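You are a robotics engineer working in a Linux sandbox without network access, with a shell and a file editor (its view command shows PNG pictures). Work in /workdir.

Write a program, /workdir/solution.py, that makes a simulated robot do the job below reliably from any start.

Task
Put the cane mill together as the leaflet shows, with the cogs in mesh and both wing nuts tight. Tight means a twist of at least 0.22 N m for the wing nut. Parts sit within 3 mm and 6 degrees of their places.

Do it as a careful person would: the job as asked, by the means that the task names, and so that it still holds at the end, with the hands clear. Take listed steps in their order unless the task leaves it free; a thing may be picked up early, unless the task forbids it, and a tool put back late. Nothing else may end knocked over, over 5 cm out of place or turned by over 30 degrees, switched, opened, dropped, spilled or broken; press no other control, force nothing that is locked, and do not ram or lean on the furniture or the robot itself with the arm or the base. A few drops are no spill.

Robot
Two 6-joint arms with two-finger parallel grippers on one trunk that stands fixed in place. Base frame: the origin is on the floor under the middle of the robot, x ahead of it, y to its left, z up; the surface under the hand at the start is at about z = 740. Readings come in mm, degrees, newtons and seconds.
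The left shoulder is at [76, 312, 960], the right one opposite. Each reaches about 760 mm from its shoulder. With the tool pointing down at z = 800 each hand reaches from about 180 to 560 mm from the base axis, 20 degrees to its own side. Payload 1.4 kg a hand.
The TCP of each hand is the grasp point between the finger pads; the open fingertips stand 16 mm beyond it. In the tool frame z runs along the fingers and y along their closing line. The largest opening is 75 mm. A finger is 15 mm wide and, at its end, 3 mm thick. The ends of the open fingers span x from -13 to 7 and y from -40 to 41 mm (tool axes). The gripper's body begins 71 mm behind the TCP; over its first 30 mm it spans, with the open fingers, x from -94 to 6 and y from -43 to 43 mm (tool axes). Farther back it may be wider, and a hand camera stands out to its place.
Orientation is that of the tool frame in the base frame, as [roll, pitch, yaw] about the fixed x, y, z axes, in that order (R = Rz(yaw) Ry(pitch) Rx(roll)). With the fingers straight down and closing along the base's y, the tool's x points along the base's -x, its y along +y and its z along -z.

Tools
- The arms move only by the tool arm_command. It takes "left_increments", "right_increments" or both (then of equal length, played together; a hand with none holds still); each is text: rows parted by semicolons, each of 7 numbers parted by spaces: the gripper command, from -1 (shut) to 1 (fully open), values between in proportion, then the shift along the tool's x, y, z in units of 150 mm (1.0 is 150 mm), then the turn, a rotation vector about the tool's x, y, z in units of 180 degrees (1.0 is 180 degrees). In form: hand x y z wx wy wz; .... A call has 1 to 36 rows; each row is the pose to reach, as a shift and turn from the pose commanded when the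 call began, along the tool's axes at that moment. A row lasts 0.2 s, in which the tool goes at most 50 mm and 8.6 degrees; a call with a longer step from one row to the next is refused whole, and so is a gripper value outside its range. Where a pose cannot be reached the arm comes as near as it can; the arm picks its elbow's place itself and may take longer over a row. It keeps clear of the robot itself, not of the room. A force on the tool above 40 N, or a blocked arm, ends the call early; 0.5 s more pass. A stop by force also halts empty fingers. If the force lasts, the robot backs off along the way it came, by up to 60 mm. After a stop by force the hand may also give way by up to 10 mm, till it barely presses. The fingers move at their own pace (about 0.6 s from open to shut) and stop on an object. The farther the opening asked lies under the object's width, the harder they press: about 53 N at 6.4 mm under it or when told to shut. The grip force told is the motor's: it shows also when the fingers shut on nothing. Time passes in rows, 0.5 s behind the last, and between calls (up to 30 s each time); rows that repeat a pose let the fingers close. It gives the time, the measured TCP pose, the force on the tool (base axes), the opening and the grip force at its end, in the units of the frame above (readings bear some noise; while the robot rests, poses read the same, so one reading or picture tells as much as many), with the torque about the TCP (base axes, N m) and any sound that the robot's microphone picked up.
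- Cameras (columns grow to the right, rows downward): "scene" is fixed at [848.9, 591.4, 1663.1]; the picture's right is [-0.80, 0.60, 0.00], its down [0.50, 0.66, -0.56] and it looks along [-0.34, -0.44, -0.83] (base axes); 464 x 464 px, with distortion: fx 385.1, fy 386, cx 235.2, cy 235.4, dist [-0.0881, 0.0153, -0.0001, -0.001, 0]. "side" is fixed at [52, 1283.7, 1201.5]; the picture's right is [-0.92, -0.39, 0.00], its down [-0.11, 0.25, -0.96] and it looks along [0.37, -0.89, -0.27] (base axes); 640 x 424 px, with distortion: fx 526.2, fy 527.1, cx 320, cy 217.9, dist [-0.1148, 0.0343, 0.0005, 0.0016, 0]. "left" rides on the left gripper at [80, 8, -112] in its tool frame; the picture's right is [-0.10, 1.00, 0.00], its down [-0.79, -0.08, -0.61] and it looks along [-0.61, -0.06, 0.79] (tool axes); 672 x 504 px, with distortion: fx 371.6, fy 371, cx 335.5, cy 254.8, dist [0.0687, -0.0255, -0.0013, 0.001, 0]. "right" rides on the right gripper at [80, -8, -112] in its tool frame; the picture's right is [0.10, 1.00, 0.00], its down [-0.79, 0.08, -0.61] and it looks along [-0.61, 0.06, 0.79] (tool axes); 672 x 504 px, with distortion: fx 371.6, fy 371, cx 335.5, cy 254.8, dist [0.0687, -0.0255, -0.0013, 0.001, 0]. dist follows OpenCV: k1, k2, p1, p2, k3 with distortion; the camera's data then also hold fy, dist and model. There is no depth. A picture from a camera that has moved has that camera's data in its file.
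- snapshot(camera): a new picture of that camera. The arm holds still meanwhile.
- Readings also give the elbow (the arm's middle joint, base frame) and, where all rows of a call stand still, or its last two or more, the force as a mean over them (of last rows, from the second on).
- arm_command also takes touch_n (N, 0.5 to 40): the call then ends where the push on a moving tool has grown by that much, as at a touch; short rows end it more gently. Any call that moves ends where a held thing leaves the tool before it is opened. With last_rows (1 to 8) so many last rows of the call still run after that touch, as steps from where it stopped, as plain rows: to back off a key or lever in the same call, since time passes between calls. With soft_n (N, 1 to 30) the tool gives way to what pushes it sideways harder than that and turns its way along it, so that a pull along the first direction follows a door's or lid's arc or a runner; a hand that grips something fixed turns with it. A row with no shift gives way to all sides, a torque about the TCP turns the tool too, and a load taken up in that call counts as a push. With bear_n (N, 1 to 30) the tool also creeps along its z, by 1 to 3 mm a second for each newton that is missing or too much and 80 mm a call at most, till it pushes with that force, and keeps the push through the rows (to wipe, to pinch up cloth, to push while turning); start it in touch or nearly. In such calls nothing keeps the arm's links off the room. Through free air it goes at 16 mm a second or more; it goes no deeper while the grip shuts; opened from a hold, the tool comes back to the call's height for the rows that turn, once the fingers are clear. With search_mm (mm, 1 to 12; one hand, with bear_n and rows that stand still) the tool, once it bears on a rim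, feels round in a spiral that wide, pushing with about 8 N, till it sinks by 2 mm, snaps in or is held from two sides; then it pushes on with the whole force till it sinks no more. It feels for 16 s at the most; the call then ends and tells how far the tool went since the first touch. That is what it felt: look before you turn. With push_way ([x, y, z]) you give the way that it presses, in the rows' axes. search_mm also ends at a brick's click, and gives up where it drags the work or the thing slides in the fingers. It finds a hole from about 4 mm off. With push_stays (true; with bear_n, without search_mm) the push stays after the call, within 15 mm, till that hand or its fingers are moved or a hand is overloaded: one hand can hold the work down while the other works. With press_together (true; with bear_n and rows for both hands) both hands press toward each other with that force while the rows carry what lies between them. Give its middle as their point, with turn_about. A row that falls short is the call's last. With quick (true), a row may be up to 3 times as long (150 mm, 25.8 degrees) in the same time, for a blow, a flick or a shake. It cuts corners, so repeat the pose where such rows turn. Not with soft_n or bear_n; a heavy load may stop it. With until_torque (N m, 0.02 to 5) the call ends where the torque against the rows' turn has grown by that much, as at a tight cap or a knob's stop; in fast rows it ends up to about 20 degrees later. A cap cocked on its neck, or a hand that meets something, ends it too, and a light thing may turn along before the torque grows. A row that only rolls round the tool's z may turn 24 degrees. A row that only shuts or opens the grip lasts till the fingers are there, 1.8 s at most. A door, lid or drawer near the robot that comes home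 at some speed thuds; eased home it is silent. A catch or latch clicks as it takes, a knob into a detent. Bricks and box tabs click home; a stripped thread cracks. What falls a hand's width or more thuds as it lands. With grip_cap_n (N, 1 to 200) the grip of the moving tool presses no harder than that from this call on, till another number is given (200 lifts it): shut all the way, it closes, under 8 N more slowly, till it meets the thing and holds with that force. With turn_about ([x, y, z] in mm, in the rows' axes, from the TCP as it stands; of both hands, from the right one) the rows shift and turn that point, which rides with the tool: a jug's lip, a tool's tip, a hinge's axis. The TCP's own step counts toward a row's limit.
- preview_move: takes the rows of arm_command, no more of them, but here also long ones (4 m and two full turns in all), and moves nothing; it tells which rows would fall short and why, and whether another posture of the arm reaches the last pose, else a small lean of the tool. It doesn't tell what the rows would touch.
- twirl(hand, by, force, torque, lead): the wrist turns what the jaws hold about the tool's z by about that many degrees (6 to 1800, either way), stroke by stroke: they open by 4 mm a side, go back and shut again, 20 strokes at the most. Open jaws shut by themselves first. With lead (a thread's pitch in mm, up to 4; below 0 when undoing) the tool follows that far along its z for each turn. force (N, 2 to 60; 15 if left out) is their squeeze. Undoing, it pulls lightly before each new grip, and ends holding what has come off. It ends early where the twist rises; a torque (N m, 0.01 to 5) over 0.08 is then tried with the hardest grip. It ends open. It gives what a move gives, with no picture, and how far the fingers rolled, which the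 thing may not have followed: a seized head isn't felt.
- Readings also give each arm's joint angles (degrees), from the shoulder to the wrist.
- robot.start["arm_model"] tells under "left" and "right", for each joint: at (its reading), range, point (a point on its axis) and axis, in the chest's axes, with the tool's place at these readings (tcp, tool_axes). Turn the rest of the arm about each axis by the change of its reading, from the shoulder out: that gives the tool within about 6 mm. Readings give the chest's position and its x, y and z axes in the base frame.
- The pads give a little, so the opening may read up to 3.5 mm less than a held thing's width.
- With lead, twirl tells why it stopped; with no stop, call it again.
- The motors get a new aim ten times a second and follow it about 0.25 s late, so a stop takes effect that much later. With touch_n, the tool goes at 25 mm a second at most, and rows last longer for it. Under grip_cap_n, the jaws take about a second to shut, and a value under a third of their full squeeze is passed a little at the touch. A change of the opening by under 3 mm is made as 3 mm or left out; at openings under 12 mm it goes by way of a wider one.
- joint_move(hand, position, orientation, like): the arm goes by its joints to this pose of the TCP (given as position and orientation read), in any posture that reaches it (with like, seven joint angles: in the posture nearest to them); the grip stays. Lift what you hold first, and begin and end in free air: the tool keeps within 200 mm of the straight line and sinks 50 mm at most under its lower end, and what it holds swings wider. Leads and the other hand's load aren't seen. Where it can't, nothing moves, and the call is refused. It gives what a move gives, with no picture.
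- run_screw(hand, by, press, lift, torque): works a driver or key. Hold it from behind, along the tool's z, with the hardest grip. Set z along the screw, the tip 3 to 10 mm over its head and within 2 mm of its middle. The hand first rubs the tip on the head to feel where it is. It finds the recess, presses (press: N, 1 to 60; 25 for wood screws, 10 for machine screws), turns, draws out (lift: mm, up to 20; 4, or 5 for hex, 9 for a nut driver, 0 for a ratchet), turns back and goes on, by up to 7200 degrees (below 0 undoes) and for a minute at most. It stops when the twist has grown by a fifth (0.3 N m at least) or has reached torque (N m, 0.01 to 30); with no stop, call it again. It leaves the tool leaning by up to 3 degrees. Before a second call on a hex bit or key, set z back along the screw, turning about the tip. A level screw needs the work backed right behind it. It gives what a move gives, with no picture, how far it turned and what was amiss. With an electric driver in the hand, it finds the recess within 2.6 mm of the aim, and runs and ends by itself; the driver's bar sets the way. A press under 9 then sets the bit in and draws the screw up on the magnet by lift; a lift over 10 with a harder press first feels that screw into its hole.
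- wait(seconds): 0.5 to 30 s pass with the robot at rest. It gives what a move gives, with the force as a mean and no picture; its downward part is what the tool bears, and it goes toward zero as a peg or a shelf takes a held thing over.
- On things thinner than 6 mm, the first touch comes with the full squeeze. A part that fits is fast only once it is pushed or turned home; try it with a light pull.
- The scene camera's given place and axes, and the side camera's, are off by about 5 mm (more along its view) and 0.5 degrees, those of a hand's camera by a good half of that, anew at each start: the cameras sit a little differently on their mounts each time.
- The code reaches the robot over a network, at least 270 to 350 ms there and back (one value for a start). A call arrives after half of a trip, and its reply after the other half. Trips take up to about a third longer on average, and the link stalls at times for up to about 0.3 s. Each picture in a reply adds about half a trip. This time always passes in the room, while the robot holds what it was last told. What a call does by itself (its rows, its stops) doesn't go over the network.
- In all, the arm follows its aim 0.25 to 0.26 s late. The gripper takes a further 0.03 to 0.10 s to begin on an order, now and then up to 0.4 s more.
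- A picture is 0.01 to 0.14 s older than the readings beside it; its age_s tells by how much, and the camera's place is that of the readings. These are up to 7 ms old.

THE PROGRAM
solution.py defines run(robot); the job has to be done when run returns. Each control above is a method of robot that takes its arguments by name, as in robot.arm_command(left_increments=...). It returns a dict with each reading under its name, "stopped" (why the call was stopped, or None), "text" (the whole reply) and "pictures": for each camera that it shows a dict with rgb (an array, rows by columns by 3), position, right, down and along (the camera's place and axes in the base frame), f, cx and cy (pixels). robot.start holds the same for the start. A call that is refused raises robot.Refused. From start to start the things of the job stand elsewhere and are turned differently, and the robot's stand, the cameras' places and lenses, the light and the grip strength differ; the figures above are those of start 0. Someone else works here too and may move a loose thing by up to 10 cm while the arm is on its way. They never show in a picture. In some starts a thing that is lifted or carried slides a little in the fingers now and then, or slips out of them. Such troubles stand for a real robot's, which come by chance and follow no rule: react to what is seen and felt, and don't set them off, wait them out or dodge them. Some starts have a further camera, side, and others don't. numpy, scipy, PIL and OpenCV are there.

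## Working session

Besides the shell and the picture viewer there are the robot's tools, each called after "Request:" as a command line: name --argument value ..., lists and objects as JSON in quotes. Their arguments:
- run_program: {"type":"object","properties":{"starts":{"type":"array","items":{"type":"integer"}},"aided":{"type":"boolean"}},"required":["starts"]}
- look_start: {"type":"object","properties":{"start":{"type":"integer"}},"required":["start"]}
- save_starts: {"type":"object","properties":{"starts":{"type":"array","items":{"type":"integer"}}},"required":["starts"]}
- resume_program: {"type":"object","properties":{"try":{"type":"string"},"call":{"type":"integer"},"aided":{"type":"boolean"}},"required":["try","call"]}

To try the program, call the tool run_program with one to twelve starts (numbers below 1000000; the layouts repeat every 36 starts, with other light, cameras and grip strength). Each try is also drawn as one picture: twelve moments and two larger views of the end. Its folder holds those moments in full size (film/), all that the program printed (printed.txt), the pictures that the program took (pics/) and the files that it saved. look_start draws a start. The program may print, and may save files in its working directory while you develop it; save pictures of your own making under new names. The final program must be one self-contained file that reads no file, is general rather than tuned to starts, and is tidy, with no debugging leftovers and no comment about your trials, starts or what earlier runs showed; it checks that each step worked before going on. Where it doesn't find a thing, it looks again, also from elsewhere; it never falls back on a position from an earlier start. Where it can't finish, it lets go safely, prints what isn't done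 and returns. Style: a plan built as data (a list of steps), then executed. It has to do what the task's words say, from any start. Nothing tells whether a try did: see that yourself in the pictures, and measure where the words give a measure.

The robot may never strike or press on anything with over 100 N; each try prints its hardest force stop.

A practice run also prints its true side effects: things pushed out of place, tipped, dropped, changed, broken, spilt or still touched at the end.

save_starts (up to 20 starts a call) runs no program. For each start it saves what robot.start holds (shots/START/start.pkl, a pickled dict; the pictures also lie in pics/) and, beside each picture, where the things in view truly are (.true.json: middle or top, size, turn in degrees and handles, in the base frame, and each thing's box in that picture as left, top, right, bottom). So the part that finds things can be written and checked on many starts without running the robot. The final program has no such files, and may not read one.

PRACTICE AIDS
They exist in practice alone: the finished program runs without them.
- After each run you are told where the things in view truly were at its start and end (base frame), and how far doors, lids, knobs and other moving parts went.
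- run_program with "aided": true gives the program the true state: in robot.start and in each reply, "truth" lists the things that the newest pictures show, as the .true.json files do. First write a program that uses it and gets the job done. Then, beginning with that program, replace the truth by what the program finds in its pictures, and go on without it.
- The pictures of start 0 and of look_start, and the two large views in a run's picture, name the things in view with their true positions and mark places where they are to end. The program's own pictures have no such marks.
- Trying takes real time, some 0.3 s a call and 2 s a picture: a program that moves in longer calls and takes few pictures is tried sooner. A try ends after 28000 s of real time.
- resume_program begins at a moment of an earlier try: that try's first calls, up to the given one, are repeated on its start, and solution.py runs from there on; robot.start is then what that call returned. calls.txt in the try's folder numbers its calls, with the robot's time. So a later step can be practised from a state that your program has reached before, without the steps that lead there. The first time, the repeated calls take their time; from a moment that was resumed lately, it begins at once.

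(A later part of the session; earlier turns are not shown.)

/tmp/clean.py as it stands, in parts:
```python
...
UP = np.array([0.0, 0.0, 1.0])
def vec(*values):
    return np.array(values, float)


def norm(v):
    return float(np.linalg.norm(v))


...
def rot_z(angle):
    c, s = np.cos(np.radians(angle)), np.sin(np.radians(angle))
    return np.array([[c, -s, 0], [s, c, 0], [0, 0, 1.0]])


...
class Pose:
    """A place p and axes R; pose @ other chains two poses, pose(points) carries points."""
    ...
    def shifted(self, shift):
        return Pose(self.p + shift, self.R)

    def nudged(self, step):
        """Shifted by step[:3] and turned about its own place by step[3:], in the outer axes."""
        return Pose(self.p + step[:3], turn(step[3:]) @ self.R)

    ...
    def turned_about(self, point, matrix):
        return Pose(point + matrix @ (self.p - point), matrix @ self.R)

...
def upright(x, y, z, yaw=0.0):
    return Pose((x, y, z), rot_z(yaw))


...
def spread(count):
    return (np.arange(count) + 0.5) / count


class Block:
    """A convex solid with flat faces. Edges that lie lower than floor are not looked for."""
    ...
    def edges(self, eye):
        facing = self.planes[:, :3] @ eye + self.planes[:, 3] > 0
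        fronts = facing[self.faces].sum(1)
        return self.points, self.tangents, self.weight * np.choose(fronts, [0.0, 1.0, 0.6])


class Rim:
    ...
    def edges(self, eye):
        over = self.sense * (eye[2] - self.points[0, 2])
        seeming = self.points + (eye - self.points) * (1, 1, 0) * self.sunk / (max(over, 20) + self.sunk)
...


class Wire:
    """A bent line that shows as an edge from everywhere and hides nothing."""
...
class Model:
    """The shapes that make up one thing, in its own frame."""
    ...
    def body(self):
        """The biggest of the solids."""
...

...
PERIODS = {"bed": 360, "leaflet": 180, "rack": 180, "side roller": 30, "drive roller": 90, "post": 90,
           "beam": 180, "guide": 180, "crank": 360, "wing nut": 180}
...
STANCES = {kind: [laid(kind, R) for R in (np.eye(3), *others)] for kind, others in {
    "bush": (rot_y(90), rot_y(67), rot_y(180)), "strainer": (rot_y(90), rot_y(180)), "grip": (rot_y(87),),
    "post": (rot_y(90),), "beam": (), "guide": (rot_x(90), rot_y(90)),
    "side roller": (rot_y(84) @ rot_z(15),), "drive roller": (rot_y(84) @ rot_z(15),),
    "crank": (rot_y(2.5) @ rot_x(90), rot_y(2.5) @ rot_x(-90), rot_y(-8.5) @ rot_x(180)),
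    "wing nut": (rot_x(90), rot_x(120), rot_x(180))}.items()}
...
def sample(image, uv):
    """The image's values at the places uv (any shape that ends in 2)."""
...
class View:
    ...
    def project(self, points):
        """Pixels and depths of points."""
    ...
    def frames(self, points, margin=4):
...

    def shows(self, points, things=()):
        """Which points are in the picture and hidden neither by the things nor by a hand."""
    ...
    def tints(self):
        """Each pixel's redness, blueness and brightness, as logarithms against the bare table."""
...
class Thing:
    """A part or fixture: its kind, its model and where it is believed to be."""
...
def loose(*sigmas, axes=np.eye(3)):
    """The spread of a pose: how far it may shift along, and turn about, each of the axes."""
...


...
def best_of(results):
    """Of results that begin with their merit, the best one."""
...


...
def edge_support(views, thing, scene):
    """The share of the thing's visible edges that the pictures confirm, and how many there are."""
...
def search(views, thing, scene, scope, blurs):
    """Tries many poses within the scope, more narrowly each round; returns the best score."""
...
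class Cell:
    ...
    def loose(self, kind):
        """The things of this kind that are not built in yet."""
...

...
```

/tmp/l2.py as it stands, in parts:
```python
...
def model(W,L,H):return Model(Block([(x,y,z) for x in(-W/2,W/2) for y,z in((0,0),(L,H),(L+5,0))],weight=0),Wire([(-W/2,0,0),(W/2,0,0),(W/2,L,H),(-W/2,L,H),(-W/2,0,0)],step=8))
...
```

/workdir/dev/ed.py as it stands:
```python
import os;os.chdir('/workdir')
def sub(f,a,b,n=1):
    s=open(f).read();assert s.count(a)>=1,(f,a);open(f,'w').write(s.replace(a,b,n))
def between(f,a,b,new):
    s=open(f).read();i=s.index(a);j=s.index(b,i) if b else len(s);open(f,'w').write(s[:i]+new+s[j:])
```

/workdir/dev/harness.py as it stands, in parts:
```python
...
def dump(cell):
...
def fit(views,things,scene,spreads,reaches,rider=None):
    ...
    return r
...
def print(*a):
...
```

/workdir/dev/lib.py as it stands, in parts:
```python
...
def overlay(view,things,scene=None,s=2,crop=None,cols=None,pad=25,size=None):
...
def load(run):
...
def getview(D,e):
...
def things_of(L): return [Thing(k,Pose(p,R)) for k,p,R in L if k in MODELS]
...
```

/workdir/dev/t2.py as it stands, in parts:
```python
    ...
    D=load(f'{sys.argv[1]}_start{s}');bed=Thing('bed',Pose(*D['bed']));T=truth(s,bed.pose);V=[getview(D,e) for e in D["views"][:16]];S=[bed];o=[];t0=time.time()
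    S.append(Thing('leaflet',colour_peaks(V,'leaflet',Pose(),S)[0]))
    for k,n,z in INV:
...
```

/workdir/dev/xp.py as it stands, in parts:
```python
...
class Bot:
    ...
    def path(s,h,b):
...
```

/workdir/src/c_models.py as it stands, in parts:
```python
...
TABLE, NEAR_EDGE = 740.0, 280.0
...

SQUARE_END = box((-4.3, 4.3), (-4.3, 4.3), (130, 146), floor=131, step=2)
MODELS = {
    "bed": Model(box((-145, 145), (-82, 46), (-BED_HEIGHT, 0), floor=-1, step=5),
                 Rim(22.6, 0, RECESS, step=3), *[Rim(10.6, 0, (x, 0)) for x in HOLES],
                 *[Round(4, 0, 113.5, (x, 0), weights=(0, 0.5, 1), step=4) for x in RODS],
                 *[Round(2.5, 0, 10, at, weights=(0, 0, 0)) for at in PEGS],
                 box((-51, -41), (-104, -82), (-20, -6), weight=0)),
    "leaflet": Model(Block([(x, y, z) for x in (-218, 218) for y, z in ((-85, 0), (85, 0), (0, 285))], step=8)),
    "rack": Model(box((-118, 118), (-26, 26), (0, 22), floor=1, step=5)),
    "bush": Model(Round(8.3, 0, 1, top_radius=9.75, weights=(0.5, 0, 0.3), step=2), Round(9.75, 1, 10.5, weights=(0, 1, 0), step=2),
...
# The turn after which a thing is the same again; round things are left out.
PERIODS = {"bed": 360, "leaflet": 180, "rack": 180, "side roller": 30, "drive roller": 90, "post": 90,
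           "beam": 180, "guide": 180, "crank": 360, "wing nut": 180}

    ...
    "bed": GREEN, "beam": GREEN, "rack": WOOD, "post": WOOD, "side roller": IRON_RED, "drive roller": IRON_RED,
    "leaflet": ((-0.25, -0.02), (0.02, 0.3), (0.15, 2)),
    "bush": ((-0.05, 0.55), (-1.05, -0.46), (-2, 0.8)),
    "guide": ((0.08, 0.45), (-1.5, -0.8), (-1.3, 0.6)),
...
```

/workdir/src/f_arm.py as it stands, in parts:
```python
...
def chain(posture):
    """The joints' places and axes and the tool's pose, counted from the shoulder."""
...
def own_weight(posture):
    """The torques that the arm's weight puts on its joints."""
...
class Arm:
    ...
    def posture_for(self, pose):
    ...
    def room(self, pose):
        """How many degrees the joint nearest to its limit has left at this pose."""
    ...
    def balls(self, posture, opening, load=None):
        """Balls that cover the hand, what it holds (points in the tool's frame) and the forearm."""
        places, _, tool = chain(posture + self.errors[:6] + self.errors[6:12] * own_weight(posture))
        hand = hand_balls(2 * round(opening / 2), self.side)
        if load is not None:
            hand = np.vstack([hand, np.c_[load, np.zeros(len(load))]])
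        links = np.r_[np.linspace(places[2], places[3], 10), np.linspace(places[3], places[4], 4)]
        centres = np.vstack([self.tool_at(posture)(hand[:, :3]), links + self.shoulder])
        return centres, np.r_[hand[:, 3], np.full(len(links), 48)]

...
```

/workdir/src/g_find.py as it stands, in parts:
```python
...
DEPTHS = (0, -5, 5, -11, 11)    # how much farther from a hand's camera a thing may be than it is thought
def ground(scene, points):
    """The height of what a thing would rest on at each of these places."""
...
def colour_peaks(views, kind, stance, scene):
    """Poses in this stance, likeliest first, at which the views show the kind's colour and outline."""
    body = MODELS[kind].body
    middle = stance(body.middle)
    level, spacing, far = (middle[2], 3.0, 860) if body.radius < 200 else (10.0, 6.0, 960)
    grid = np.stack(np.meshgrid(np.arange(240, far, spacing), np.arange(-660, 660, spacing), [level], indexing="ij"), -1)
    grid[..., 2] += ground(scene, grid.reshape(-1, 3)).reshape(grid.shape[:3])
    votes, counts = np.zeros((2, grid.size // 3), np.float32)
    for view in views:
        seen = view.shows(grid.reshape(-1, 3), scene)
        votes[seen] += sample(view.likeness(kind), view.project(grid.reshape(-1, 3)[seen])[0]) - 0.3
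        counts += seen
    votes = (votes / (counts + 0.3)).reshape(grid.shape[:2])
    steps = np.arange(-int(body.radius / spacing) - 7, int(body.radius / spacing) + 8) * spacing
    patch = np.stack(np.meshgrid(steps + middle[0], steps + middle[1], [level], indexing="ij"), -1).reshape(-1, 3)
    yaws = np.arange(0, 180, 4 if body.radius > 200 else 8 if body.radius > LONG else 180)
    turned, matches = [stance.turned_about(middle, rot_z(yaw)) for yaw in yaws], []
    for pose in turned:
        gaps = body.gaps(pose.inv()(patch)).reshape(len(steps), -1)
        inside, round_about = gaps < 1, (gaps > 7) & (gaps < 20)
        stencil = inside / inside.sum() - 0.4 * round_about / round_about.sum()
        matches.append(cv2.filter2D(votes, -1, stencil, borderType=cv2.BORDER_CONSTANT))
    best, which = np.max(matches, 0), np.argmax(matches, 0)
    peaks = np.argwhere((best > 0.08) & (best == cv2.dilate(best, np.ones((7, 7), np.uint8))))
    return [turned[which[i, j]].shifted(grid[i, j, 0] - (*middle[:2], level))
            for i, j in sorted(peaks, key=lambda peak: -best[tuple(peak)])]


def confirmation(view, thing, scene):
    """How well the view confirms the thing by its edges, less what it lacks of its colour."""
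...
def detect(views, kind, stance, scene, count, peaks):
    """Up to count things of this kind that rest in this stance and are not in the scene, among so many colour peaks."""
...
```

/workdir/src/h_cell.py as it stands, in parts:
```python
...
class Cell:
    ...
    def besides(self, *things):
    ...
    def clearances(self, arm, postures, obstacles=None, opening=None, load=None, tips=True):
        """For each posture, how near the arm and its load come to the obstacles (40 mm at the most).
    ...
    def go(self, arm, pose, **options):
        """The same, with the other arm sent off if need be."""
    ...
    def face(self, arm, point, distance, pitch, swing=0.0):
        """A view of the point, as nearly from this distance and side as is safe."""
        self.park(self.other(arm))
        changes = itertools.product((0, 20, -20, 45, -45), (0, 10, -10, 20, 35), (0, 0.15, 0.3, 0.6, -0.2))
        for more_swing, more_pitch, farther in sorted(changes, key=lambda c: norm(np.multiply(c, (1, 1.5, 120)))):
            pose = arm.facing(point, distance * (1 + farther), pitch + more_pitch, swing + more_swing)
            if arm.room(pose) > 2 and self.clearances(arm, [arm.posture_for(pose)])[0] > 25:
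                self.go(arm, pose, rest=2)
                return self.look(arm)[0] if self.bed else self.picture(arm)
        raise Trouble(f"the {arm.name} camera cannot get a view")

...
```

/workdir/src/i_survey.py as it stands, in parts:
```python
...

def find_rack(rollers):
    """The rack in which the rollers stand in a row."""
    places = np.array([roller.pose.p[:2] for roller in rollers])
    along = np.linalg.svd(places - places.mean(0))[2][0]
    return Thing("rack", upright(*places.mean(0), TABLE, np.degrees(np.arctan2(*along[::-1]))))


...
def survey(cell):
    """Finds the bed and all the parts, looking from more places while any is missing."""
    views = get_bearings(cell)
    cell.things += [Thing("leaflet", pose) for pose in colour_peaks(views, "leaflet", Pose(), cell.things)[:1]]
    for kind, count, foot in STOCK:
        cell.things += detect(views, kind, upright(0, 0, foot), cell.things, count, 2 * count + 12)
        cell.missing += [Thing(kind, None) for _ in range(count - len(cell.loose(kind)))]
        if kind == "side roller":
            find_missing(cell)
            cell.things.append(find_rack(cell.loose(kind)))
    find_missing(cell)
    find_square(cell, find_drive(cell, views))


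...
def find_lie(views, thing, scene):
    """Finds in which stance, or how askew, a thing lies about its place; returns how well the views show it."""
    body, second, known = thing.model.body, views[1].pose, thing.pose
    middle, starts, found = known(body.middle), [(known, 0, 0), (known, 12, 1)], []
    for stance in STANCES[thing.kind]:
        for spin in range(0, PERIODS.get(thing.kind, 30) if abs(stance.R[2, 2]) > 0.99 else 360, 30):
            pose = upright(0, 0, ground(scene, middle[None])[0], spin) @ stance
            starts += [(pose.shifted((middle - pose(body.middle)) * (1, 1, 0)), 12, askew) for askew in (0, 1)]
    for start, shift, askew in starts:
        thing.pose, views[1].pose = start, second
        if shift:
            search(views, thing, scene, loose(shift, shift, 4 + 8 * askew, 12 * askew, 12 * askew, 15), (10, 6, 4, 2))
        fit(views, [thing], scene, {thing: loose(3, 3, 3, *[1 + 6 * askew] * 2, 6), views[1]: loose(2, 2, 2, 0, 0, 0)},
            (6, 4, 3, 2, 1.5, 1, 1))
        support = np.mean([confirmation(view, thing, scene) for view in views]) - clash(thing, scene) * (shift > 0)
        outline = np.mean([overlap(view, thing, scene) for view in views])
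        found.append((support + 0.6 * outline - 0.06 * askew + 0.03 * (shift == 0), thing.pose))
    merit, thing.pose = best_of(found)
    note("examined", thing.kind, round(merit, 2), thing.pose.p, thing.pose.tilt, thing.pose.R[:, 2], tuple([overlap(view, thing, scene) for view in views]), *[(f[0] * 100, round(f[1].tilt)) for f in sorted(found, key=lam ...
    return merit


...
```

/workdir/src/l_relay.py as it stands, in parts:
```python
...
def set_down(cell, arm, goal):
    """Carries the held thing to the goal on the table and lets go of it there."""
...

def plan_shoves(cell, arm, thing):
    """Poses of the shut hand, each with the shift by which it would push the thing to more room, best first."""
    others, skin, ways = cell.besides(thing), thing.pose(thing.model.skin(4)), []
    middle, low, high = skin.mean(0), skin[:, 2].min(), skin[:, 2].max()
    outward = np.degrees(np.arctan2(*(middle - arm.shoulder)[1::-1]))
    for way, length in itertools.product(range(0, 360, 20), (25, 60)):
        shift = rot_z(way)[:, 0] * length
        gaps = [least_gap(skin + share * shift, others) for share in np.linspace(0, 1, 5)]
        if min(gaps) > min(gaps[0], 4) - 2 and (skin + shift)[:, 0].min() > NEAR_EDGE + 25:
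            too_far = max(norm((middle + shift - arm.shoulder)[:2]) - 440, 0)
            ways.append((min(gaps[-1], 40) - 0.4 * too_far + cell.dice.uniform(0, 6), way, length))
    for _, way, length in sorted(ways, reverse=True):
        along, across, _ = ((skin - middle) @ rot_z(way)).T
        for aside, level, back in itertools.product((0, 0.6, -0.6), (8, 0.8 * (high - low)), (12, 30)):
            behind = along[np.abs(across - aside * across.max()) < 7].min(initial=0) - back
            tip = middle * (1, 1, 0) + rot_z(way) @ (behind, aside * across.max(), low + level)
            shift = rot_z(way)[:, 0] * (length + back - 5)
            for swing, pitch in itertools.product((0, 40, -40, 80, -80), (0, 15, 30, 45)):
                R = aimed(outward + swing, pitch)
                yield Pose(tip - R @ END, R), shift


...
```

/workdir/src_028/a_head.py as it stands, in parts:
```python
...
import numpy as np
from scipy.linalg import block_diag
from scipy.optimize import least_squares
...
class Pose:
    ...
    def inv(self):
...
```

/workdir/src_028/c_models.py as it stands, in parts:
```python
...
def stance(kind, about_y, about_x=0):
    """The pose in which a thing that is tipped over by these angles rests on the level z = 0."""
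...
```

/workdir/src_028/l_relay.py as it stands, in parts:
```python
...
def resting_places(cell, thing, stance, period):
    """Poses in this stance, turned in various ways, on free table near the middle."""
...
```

View /workdir/dev/m0.png

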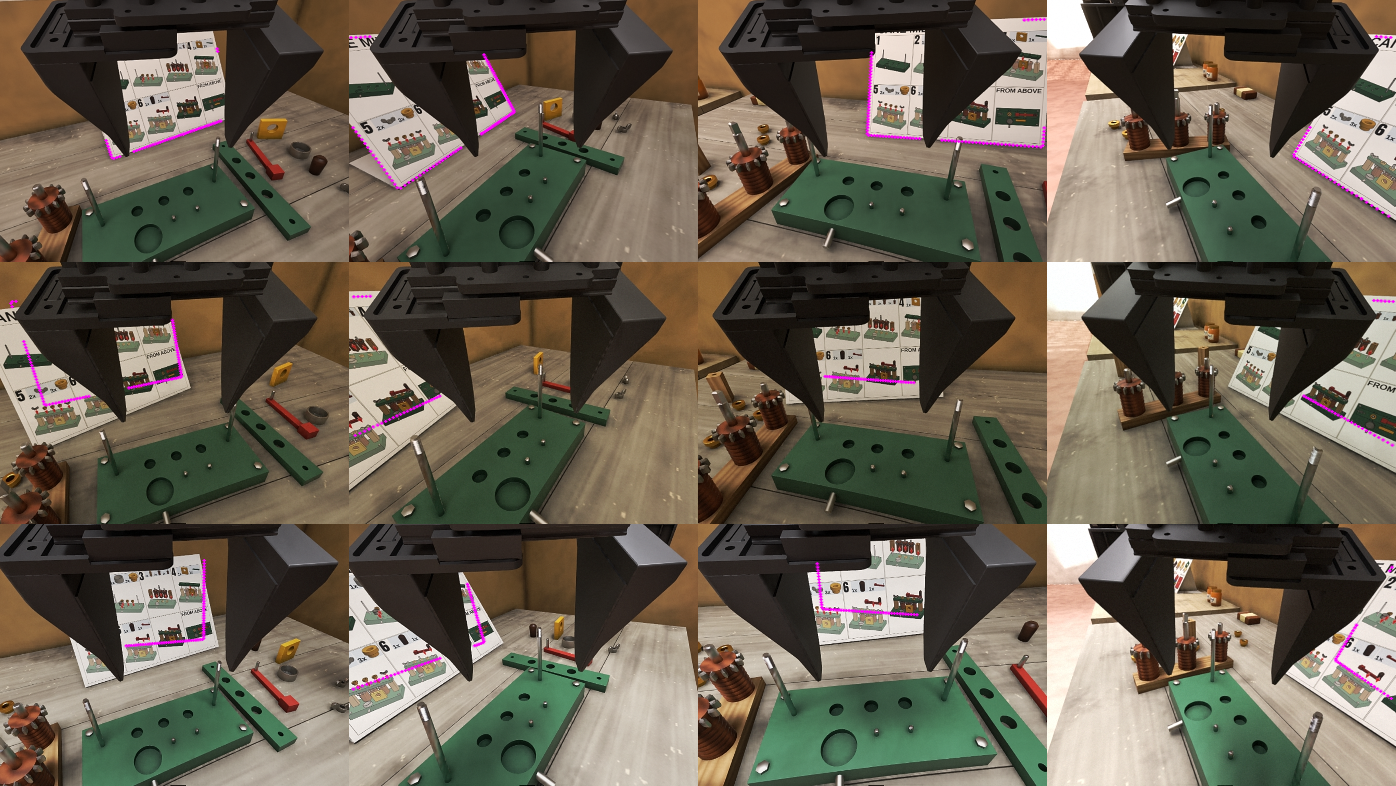

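```bash
cd /workdir/dev; python3 - <<'EOF'
from ed import *
sub('src/c_models.py','''    "leaflet": Model(Block([(x, y, z) for x in (-218, 218) for y, z in ((-85, 0), (85, 0), (0, 285))], step=8)),
''','''    "leaflet": Model(Block([*SHEET, (-211, 150, 0), (211, 150, 0)], weight=0), Wire([*SHEET, SHEET[0]], step=12)),
''')
sub('src/c_models.py','''SQUARE_END =''','''SHEET = (-211, 0, 0), (211, 0, 0), (211, 143, 260), (-211, 143, 260)
SQUARE_END =''')
sub('src/c_models.py','''    "leaflet": ((-0.25, -0.02), (0.02, 0.3), (0.15, 2)),
''','')
sub('src/c_models.py','''"bed": 360, "leaflet": 180, "rack": 180, "side roller": 30, "drive roller": 90, "post": 90,
           "beam": 180, "guide": 180, "crank": 360, "wing nut": 180}''','''"side roller": 30, "drive roller": 90, "post": 90, "beam": 180, "guide": 180, "crank": 360, "wing nut": 180}''')
sub('src/g_find.py','''    level, spacing, far = (middle[2], 3.0, 860) if body.radius < 200 else (10.0, 6.0, 960)
    grid = np.stack(np.meshgrid(np.arange(240, far, spacing),''','''    level, spacing = middle[2], 3.0
    grid = np.stack(np.meshgrid(np.arange(240, 860, spacing),''')
sub('src/g_find.py','4 if body.radius > 200 else 8 if','8 if')
sub('src/i_survey.py','''def find_rack(rollers):''','''def find_leaflet(views, bed):
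    """The leaflet behind the bed, by the outline within which the views are whiter than just outside."""
    rim, middle = MODELS["leaflet"].edges(UP)[0][::2], np.mean(SHEET, 0)
    pairs, dice = middle + np.multiply.outer((0.96, 1.08), rim - middle), np.random.default_rng(0)
    whites = [view.tints() @ np.float32([-1, 1, 1]) for view in views]
    best = vec(bed.pose.p[0] + 250, 0, -90)
    for count, scope in ((4000, 1), (600, 0.2), (300, 0.06)):
        tries = best + scope * dice.uniform(-1, 1, (count, 3)) * (100, 260, 15)
        points = np.array([upright(x, y, TABLE, yaw)(pairs) for x, y, yaw in tries])
        scores = np.zeros(count)
        for view, white in zip(views, whites):
            inner, outer = sample(white, view.project(points)[0]).swapaxes(0, 1)
            scores += (np.clip(inner - outer, -0.3, 0.3) * (inner > 0.1) * view.frames(points[:, 1])).sum(1)
        best = tries[scores.argmax()]
    leaflet = Thing("leaflet", upright(*best[:2], TABLE, best[2]))
    fit(views, [leaflet], [bed], {leaflet: loose(5, 5, 0, 0, 0, 1)}, (6, 4, 3, 2))
    return leaflet


def find_rack(rollers):''')
sub('src/i_survey.py','''    cell.things += [Thing("leaflet", pose) for pose in colour_peaks(views, "leaflet", Pose(), cell.things)[:1]]
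''','''    cell.things.append(find_leaflet(views[::2], cell.bed))
''')
sub('dev/t2.py',"Thing('leaflet',colour_peaks(V,'leaflet',Pose(),S)[0])","find_leaflet(V[::2],bed)")
EOF
cat > /tmp/l3.py <<'EOF'
import sys;sys.path.insert(0,'/workdir/dev')
from lib import *
import time
ims=[]
for r in sorted(glob.glob('/workdir/runs/02[89]*')+glob.glob('/workdir/runs/030*')):
    r=os.path.basename(r);D=load(r);V=[getview(D,e) for e in D['views'][:16]];bed=Thing('bed',Pose(*D['bed']));t0=time.time()
    t=find_leaflet(V[::2],bed);print(r,t.pose.p,t.pose.p-bed.pose.p,round(t.pose.yaw),np.round(edge_support(V,t,[bed]),2),round(time.time()-t0,1))
    ims+=[overlay(V[2],[t],s=.52)[::-1,::-1]]
cv2.imwrite('m0.png',np.vstack([np.hstack(ims[i:i+4]) for i in range(0,len(ims),4)]))
EOF
python3 /tmp/l3.py
```

```text
028_start15 [743.25 159.47 740.  ] [220.09 119.97 -34.  ] -85 [  0.53 535.  ] 1.3
028_start2 [752.93 -41.76 740.  ] [230.31 -93.85 -34.  ] -89 [  0.48 573.  ] 0.9
028_start21 [737.19 124.43 740.  ] [207.54  85.81 -34.  ] -88 [  0.47 599.  ] 0.9
028_start28 [738.93  32.53 740.  ] [223.09  -7.84 -34.  ] -88 [  0.45 554.  ] 1.1
028_start49 [693.26  44.54 740.  ] [174.01   2.16 -34.  ] -87 [  0.41 592.  ] 1.1
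028_start59 [755.75 -42.9  740.  ] [237.5  -76.48 -34.  ] -92 [  0.44 545.  ] 1.1
028_start66 [671.36 124.3  740.  ] [154.94  83.52 -34.  ] -89 [  0.44 621.  ] 1.1
028_start8 [697.17  56.04 740.  ] [185.68  16.29 -34.  ] -91 [  0.3 564. ] 1.1
029_start100 [737.43  30.8  740.  ] [221.96  -9.37 -34.  ] -88 [  0.36 566.  ] 1.3
029_start101 [738.09 121.15 740.  ] [203.92  98.05 -34.  ] -104 [  0.5 694. ] 1.1
029_start102 [671.84 125.07 740.  ] [155.03  84.08 -34.  ] -89 [  0.46 660.  ] 1.2
029_start103 [764.07  -8.79 740.  ] [245.45 -54.95 -34.  ] -88 [  0.45 492.  ] 1.1
030_start104 [754.25  14.36 740.  ] [238.8  -10.38 -34.  ] -93 [  0.41 554.  ] 1.0
030_start105 [ 746.06 -101.72  740.  ] [ 224.81 -135.39  -34.  ] -86 [  0.49 585.  ] 0.9
030_start106 [714.35 118.33 740.  ] [196.96  78.48 -34.  ] -77 [  0.32 588.  ] 1.0
030_start107 [741.36 -36.78 740.  ] [219.85 -70.82 -34.  ] -87 [  0.53 544.  ] 1.0
```

View /workdir/dev/m0.png

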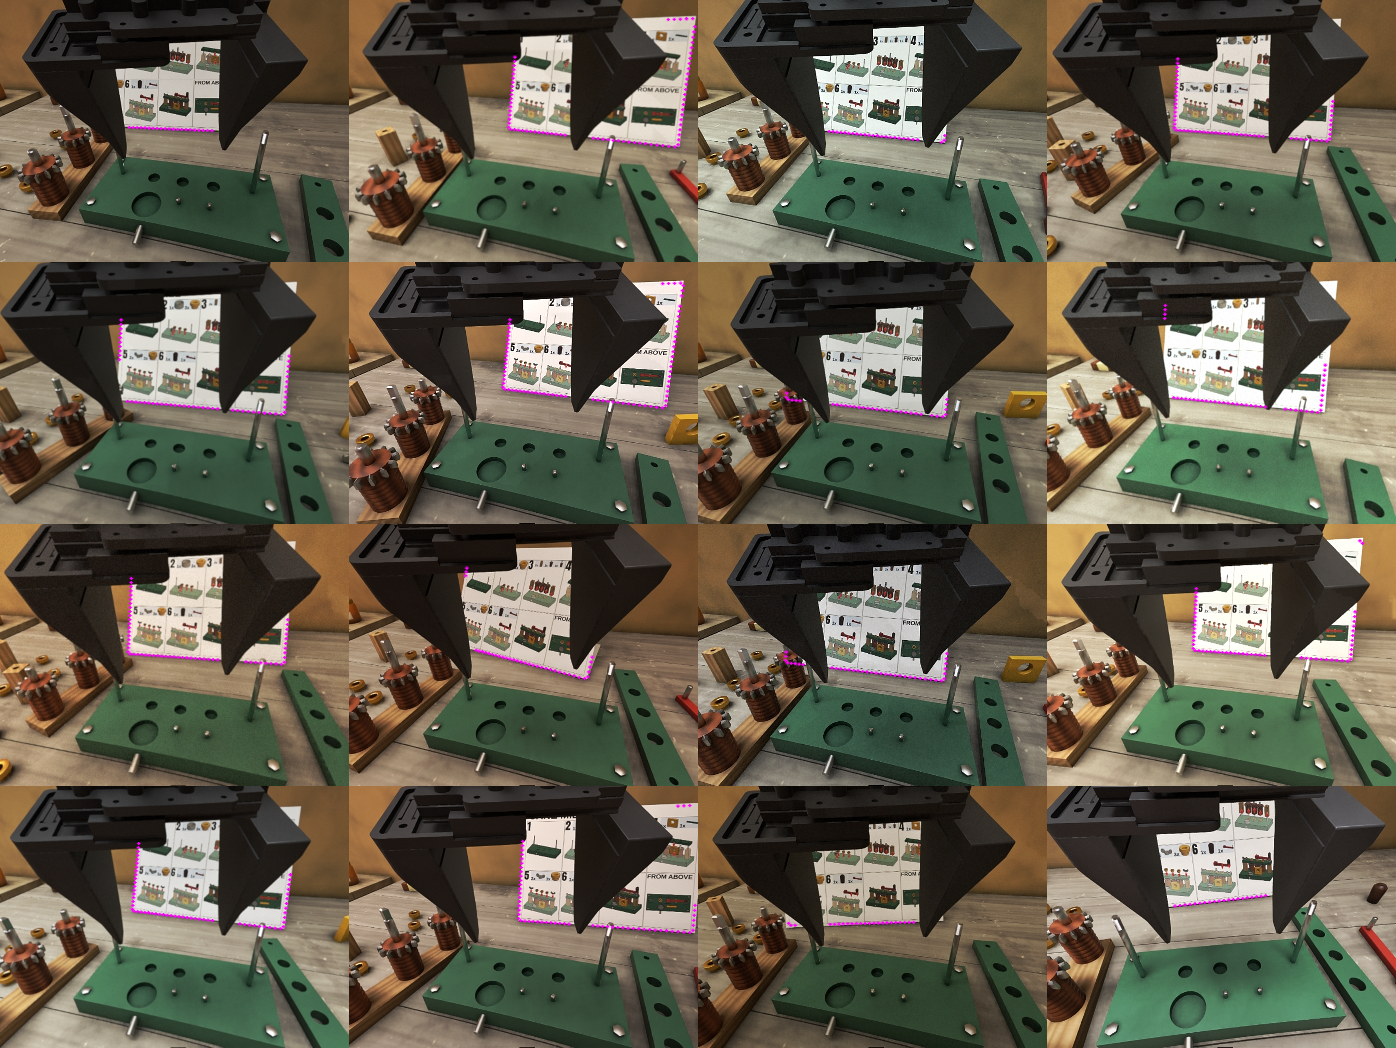

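```bash
cd /workdir/dev; python3 - <<'EOF'
from ed import *
sub('src/i_survey.py','best = vec(bed.pose.p[0] + 250, 0, -90)','best = vec(bed.pose.p[0] + 210, bed.pose.p[1], -90)')
sub('src/i_survey.py','(100, 260, 15)','(90, 220, 20)')
sub('src/i_survey.py','((4000, 1), (600, 0.2), (300, 0.06))','((5000, 1), (1000, 0.25), (400, 0.07))')
EOF
sed -e "s#for r in sorted.*#for r in ('030_start106','028_start8','029_start100'):#" -e "s#ims+=.*#ims+=[overlay(V[i],[t],s=.52)[::-1,::-1] for i in (0,1,8,9)]#" /tmp/l3.py > /tmp/l4.py; python3 /tmp/l4.py
```

```text
030_start106 [713.59 118.15 740.  ] [196.2   78.31 -34.  ] -76 [  0.34 587.  ] 1.3
028_start8 [697.19  55.17 740.  ] [185.7   15.42 -34.  ] -91 [  0.3 565. ] 1.2
029_start100 [736.62  32.92 740.  ] [221.16  -7.25 -34.  ] -89 [  0.35 569.  ] 1.2
```

View /workdir/dev/m0.png

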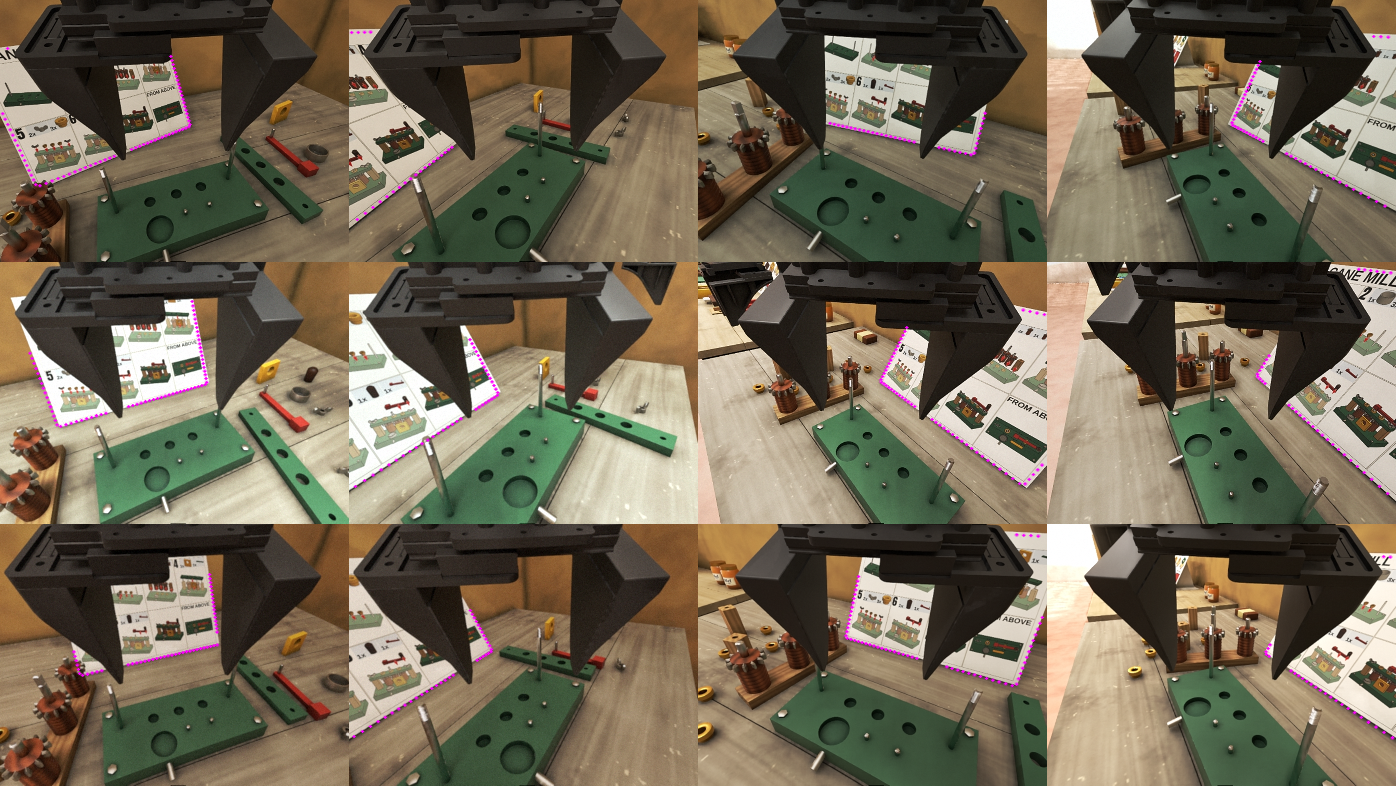

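```bash
cd /workdir/dev; cat > /tmp/l5.py <<'EOF'
import sys;sys.path.insert(0,'/workdir/dev')
from lib import *
D=load('030_start106');V=[getview(D,e) for e in D['views'][:16]];bed=Thing('bed',Pose(*D['bed']));t=find_leaflet(V[::2],bed);v=V[2]
P=t.pose(t.model.edges(UP)[0]);print(v.frames(P).sum(),v.shows(P).sum(),v.shows(P,[t]).sum(),v.pose.p)
ims=[]
for r,calls in (('030_start107',(61,81,87)),('030_start106',(97,99,111))):
    D=load(r)
    for c in calls:
        e=min(D['views'],key=lambda e:abs(e['call']-c));v=getview(D,e);T=things_of(e['things'] or [])
        im=overlay(v,T,s=.7)[::-1,::-1].copy();cv2.putText(im,str(e['call']),(4,16),0,.5,(0,255,255),1);ims.append(im)
cv2.imwrite('m0.png',np.vstack([np.hstack(ims[i:i+3]) for i in range(0,len(ims),3)]))
EOF
python3 /tmp/l5.py
```

```text
120 23 23 [ 285.45  -19.26 1027.05]
```

View /workdir/dev/m0.png

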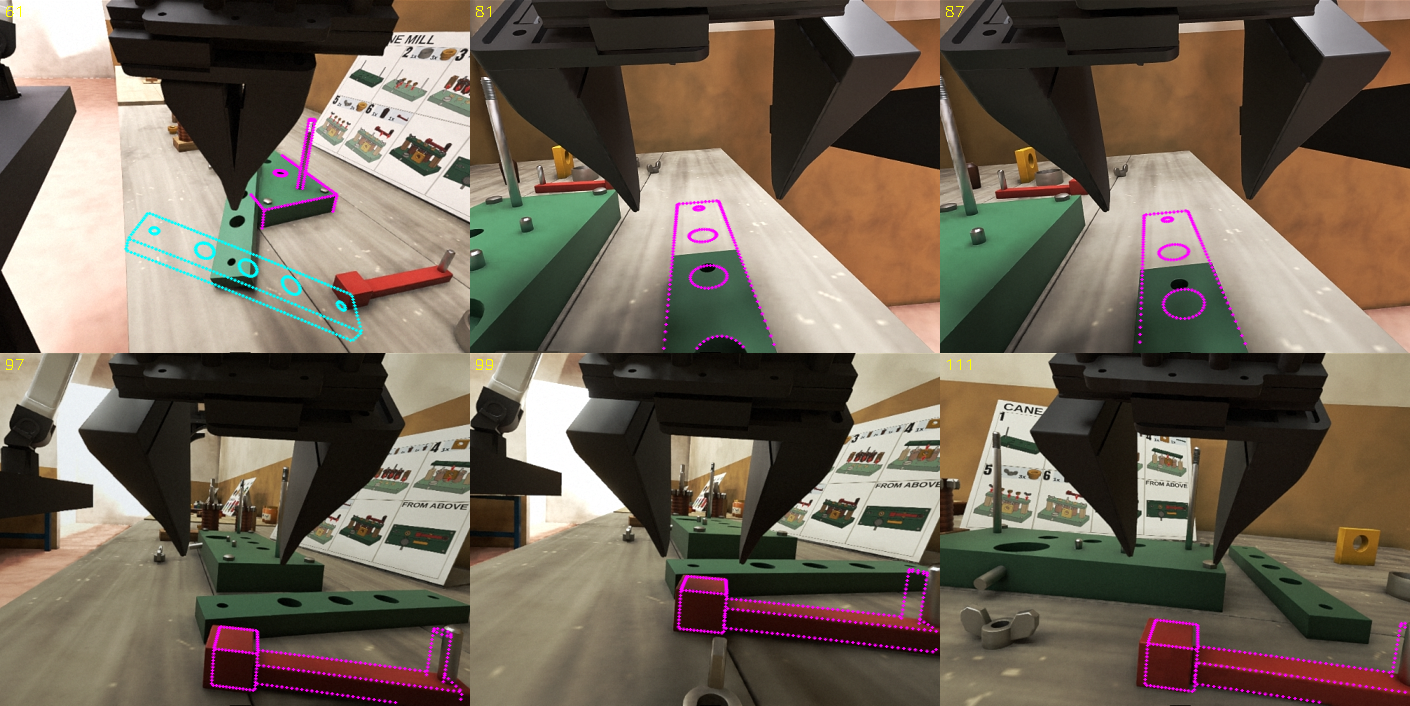

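```bash
cd /workdir/dev; cat > /tmp/l6.py <<'EOF'
import sys;sys.path.insert(0,'/workdir/dev')
from lib import *
D=load('030_start106');rng=np.random.default_rng(0);S=[t for t in things_of(D['things']) if t.kind in('bed','beam')]
for c in (93,95,97,99,111):
    e=min(D['views'],key=lambda e:abs(e['call']-c));v=getview(D,e);t=[t for t in things_of(e['things']) if t.kind=='crank'][-1];p0=t.pose;R=[]
    if c<96:p0=upright(426,-238.5,735,[t for t in things_of(min(D['views'],key=lambda e:abs(e['call']-97))['things']) if t.kind=='crank'][0].pose.yaw)
    print(c,'was',p0.p,p0.yaw,confirmation(v,t,S),'cam',v.pose.p)
    for k in range(60):
        t.pose=p0.nudged(rng.normal(0,1,6)*(5,8,3,0,0,4));fit([v],[t],S,{t:loose(8,8,5,.5,.5,5)},(10,8,6,5,4,3,3,2,1.5,1,1));R.append((confirmation(v,t,S),t.pose))
    for s,p in sorted(R,key=lambda r:-r[0])[:3]:print('   ',round(s,2),p.p,round(p.yaw,1),round(p.tilt,1))
EOF
python3 /tmp/l6.py
```

```text
93 was [ 426.  -238.5  735. ] -16.23175086031789 0.6159231628961842 cam [ 394.89 -243.68  983.26]
    0.72 [ 427.01 -238.83  727.3 ] -15.7 0.5
    0.72 [ 426.74 -238.73  728.66] -15.8 0.6
    0.72 [ 426.97 -238.81  727.46] -15.8 0.5
95 was [ 426.  -238.5  735. ] -16.23175086031789 0.40879545754771784 cam [ 359.4  -376.23  931.86]
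    0.72 [ 426.69 -238.32  735.01] -16.1 0.4
    0.72 [ 426.68 -238.35  735.04] -16.1 0.4
    0.72 [ 426.67 -238.34  735.04] -16.1 0.4
97 was [ 433.35 -226.25  728.58] -16.23175086031789 0.3178664841074623 cam [ 392.21 -382.11  842.22]
    0.49 [ 426.57 -237.54  735.92] -16.4 0.6
    0.49 [ 426.55 -237.6   735.96] -16.4 0.5
    0.49 [ 426.54 -237.65  735.99] -16.3 0.5
99 was [ 430.91 -224.36  732.02] -15.477768039645186 0.30793417352129365 cam [ 394.94 -377.37  808.2 ]
    0.44 [ 426.36 -238.04  737.55] -15.6 0.3
    0.44 [ 426.4  -237.89  737.49] -15.7 0.3
    0.39 [ 426.46 -231.81  735.44] -13.0 1.2
111 was [365.43 -66.94 735.41] -90.98249663130797 0.3622022935095336 cam [223.43 -71.56 836.42]
    0.77 [358.35 -63.49 739.87] -91.1 0.9
    0.77 [358.35 -63.49 739.87] -91.1 0.9
    0.77 [358.34 -63.49 739.87] -91.1 0.9
```

```bash
cd /workdir/dev; cat > /tmp/pb.py <<'EOF'
import sys;sys.path.insert(0,'/workdir/dev')
from lib import *
rng=np.random.default_rng(0);out=[]
for r in sys.argv[2:]:
    D=load(r)
    for e in D['views']:
        if not e['things'] or not({'seize','set_down'}&set(e['caller'][-3:])) or 'examine' in e['caller']:continue
        T=things_of(e['things']);t=T[-1]
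        if t.kind=='bush' and t.pose.tilt<10 and rng.random()<.7:continue
        v=getview(D,e);p0=t.pose;R=[];S=[Thing('bed',Pose(*D['bed']))];sp=t.kind in PERIODS or p0.tilt>45
        for k in range(16):
            t.pose=p0.nudged(rng.normal(0,1,6)*(4,4,3,0,0,3*sp)*(k>0));fit([v],[t],S,{t:loose(8,8,5,.3,.3,4*sp)},(8,6,4,3,2,1.5,1,1));R.append((confirmation(v,t,S),t.pose))
        s,p=best_of(R);out.append((r,e['call'],t.kind,s,p.p,p.R))
pickle.dump(out,open(sys.argv[1],'wb'));print(len(out))
EOF
time (python3 /tmp/pb.py /tmp/pa.pkl 028_start15 028_start21 030_start105 030_start106 & python3 /tmp/pb.py /tmp/pb.pkl 028_start28 028_start66 030_start107; wait)
cat > /tmp/pc.py <<'EOF'
import sys;sys.path.insert(0,'/workdir/dev')
from lib import *
import time
def pin2(view, thing, scene, shift, swing, depths=(0,)):
    pixels = shift * view.focal[0] / norm(thing.pose(thing.model.middle) - view.pose.p)
    blurs = [blur for blur in (10, 6, 4, 2) if blur < max(0.4 * pixels, 5)]
    start, middle, count, tries = thing.pose, thing.pose(thing.model.body.middle), int(swing / 16) + 1, []
    sight = (middle - view.pose.p) / norm(middle - view.pose.p)
    for farther in depths:
        found=[]
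        for spin in swing * (2 * spread(count) - 1):
            thing.pose = start.turned_about(middle, rot_z(spin)).shifted(farther * sight)
            scope=np.c_[loose(shift,shift,0,0,0,0,axes=np.linalg.svd(sight[None])[2][[1,2,0]].T),loose(0, 0, 0, 0, 0, swing / count)]
            found.append((search([view], thing, scene, scope, blurs), thing.pose))
        thing.pose=best_of(found)[1]
        fit([view], [thing], scene, {thing: loose(4, 4, 1.5 + 0.2 * max(depths), 0.3, 0.3, 0.3 * swing / count)},(4,3, 2, 2, 1.5, 1, 1))
        tries.append((confirmation(view, thing, scene) - 0.002 * abs(farther), thing.pose))
    support, thing.pose = best_of(tries)
    return support
def pin3(view, thing, scene, shift, swing, depths=(0,)):
    pixels = shift * view.focal[0] / norm(thing.pose(thing.model.middle) - view.pose.p)
    blurs = [blur for blur in (10, 6, 4, 2) if blur < max(0.4 * pixels, 5)]
    start, middle, count, tries = thing.pose, thing.pose(thing.model.body.middle), int(swing / 16) + 1, []
    sight = (middle - view.pose.p) / norm(middle - view.pose.p)
    for spin in swing * (2 * spread(count) - 1):
        thing.pose = start.turned_about(middle, rot_z(spin))
        scope=np.c_[loose(shift,shift,0,0,0,0,axes=np.linalg.svd(sight[None])[2][[1,2,0]].T),loose(0, 0, 0, 0, 0, swing / count)]
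        tries.append((search([view], thing, scene, scope, blurs), thing.pose))
    best,tries=best_of(tries)[1],[]
    for farther in depths:
        thing.pose=best.shifted(farther*sight)
        fit([view], [thing], scene, {thing: loose(4, 4, 1.5 + 0.2 * max(depths), 0.3, 0.3, 0.3 * swing / count)},(6,4,3, 2, 2, 1.5, 1, 1))
        tries.append((confirmation(view, thing, scene) - 0.002 * abs(farther), thing.pose))
    support, thing.pose = best_of(tries)
    return support
F=[pin_down,pin2,pin3];rng=np.random.default_rng(1);L={};res=[];tm=np.zeros(3)
for r,c,k,s,p,R in pickle.load(open(sys.argv[1],'rb')):
    if s<.4:continue
    D=L.get(r) or L.setdefault(r,load(r));v=getview(D,[e for e in D['views'] if e['call']==c][0]);S=[Thing('bed',Pose(*D['bed']))];P=Pose(p,R);sp=k in PERIODS or P.tilt>45
    p0=P.nudged(rng.normal(0,1,6)*(3.5,3.5,2.5,0,0,2.5*sp));o=[]
    for i,f in enumerate(F):
        t=Thing(k,p0);t0=time.time();q=f(v,t,S,8,8*sp,DEPTHS);tm[i]+=time.time()-t0;o.append((norm(t.pose(t.model.middle)-P(t.model.middle)),s-q))
    res.append(o)
    if max(x[0] for x in o)>3:print(r,c,k,round(s,2),np.array(o).ravel())
res=np.array(res);print(len(res),'>2',(res[...,0]>2).sum(0),'>4',(res[...,0]>4).sum(0),'loss',res[...,1].mean(0)*100,tm/len(res))
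EOF
python3 /tmp/pc.py /tmp/pa.pkl > /tmp/oa & python3 /tmp/pc.py /tmp/pb.pkl > /tmp/ob; wait; cat /tmp/oa /tmp/ob
```

```text
104
118
028_start15 657 wing nut 0.51 [ 3.37  0.01  0.35 -0.    0.36 -0.  ]
028_start15 954 crank 0.69 [ 3.    0.12  0.13 -0.05  0.13 -0.05]
028_start21 516 wing nut 0.54 [2.27 0.   3.04 0.01 3.01 0.01]
030_start105 235 post 0.65 [4.29 0.07 0.04 0.02 0.31 0.01]
030_start106 97 crank 0.45 [ 0.18 -0.   13.12 -0.01  0.22 -0.  ]
030_start106 111 crank 0.76 [ 4.89  0.27  0.04 -0.01  0.05 -0.01]
114 >2 [8 3 1] >4 [2 1 0] loss [0.71 0.02 0.05] [0.17 0.14 0.12]
028_start28 391 guide 0.61 [ 5.07  0.16  0.09 -0.    0.09 -0.01]
93 >2 [2 3 2] >4 [1 0 0] loss [0.44 0.1  0.07] [0.18 0.15 0.14]
real	0m55.338s
user	1m47.717s
sys	0m0.429s
```

```bash
cd /workdir/dev; python3 - <<'EOF'
from ed import *
between('src/g_find.py','    start, middle, count, tries = thing.pose,','        tries.append((confirmation(view','''    start, middle, count, tries = thing.pose, thing.pose(thing.model.body.middle), int(swing / 16) + 1, []
    sight = (middle - view.pose.p) / norm(middle - view.pose.p)
    plane = null_space([sight if any(depths) else UP])
    for spin in swing * (2 * spread(count) - 1):
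        thing.pose = start.turned_about(middle, rot_z(spin))
        scope = np.c_[np.r_[shift * plane, 0 * plane], loose(0, 0, 0, 0, 0, swing / count)]
        tries.append((search([view], thing, scene, scope, blurs), thing.pose))
    best, tries = best_of(tries)[1], []
    for farther in depths:
        thing.pose = best.shifted(farther * sight)
        fit([view], [thing], scene, {thing: loose(4, 4, 1.5 + 0.2 * max(depths), 0.3, 0.3, 0.3 * swing / count)},
            (6,) * any(depths) + (4, 3, 2, 2, 1.5, 1, 1))
''')
sub('src/a_head.py','import block_diag','import block_diag, null_space')
sub('src/h_cell.py','''            if arm.room(pose) > 2 and self.clearances(arm, [arm.posture_for(pose)])[0] > 25:
                self.go(arm, pose, rest=2)
''','''            if arm.room(pose) > 2 and self.clearances(arm, [arm.posture_for(pose)], opening=75)[0] > 25:
                self.go(arm, pose, opening=arm.opening if arm.held else 75, rest=2)
''')
between('src/i_survey.py','    for stance in STANCES[thing.kind]:\n        for spin in range(0, PERIODS','    for start, shift, askew in starts:','''    for stance in STANCES[thing.kind]:
        peaks = [pose(body.middle) for pose in colour_peaks(views, thing.kind, stance, scene)[:3]]
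        peaks = [peak for peak in peaks if norm(peak - middle) < 130][:1]
        spins = range(0, PERIODS.get(thing.kind, 30) if abs(stance.R[2, 2]) > 0.99 else 360, 30)
        for spot, spin in itertools.product([middle] + [peak for peak in peaks if norm((peak - middle)[:2]) > 10], spins):
            pose = upright(0, 0, ground(scene, spot[None])[0], spin) @ stance
            starts += [(pose.shifted((spot - pose(body.middle)) * (1, 1, 0)), 12, askew) for askew in (0, 1)]
''')
between('src/l_relay.py','    for stance in STANCES[thing.kind]:\n        for pose in resting_places','def plan_shoves','''    for stance in STANCES[thing.kind][thing.kind.endswith("roller"):]:
        spins = range(0, 360, PERIODS.get(thing.kind, 30))
        for place, spin in itertools.product(resting_places(cell, thing, stance, 360), spins):
            pose = place @ upright(0, 0, 0, spin)
            tool = pose @ arm.grasp.inv()
            if (arm.room(tool) > 3 and abs(tool.R[2, 1]) < 0.3
                    and cell.clearances(arm, [arm.posture_for(tool)], cell.besides(thing), 75)[0] > 0):
                return set_down(cell, arm, pose)


''')
sub('src/l_relay.py',"            too_far = max(norm((middle + shift - arm.shoulder)[:2]) - 440, 0)\n","            too_far = max(norm((middle + shift - arm.shoulder)[:2]) - 440, abs((middle + shift)[1]) - 420, 0)\n")
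sub('src/f_arm.py','places, _, tool = chain(posture + self.errors[:6] + self.errors[6:12] * own_weight(posture))','places = chain(posture + self.errors[:6] + self.errors[6:12] * own_weight(posture))[0]')
EOF
cat > /tmp/f2.py <<'EOF'
import sys;sys.path.insert(0,'/workdir/dev')
from lib import *
import time,lib
lib.note=lambda *a:print(*[np.round(x,2) if not isinstance(x,str) else x for x in a])
D=load('030_start107');bed=Thing('bed',Pose(*D['bed']));E={e['call']:e for e in D['views']}
V=[getview(D,E[c]) for c in (83,85)];t=Thing('beam',things_of(E[81]['things'])[-1].pose);t0=time.time();print(find_lie(V,t,[bed]),time.time()-t0)
D=load('030_start105');bed=Thing('bed',Pose(*D['bed']));E={e['call']:e for e in D['views']};S=[bed,Thing('leaflet',upright(746,-101.7,740,-86))]
for cs in ((53,),(53,55),(55,57),(97,)):
    V=[getview(D,E[c]) for c in cs];print(cs,[(round(t.support,2),t.pose.p,round(t.pose.tilt)) for st in STANCES['side roller'] for t in detect(V,'side roller',st,S+[t for t in things_of(D['things']) if t.kind in('rack','crank') or 'roller' in t.kind],1,6)])
V=[getview(D,E[c]) for c in (99,101)];t=Thing('side roller',upright(705,21,740));t0=time.time();print(find_lie(V,t,S),time.time()-t0)
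EOF
python3 /tmp/f2.py & python3 t2.py 030 104 106; wait
```

```text
examined beam 1.38 [354.54 145.56 739.95] 0.23 [0. 0. 1.] [0.76 0.87] [137.52   0.  ] [137.48   0.  ] [132.29   0.  ] [131.53   0.  ]
1.3800390293715608 2.830472469329834
(53,) [(np.float64(0.39), array([ 444.14, -315.48,  760.05]), 84)]
(53, 55) [(np.float64(0.37), array([683.47,  22.28, 761.98]), 84)]
(55, 57) []
(97,) [(np.float64(0.36), array([724.06,  20.  , 738.74]), 0), (np.float64(0.35), array([684.76,  22.92, 761.01]), 84)]
examined side roller 0.78 [679.67  23.77 762.47] 80.79 [ 0.98 -0.1   0.16] [0.64 0.41] [78.28 81.  ] [78.16 81.  ] [74.11 79.  ] [74.06 79.  ]
0.7836383500308783 7.501018762588501
104 17 side 60 55!3/-14 50 post 77 71 beam 89 guid 76 cran 59 grip 73 stra 62 bush 68 66 64 61 59 58 wing 54(455,-443,-76) 52(462,-345,57)
106 14 side 67 59 53 post 63 59 beam 84 guid 71 cran 62 grip 63 stra 65 bush 71 71 71 69 47 47 wing 61(419,-417,-75) 55(412,-315,69)
```

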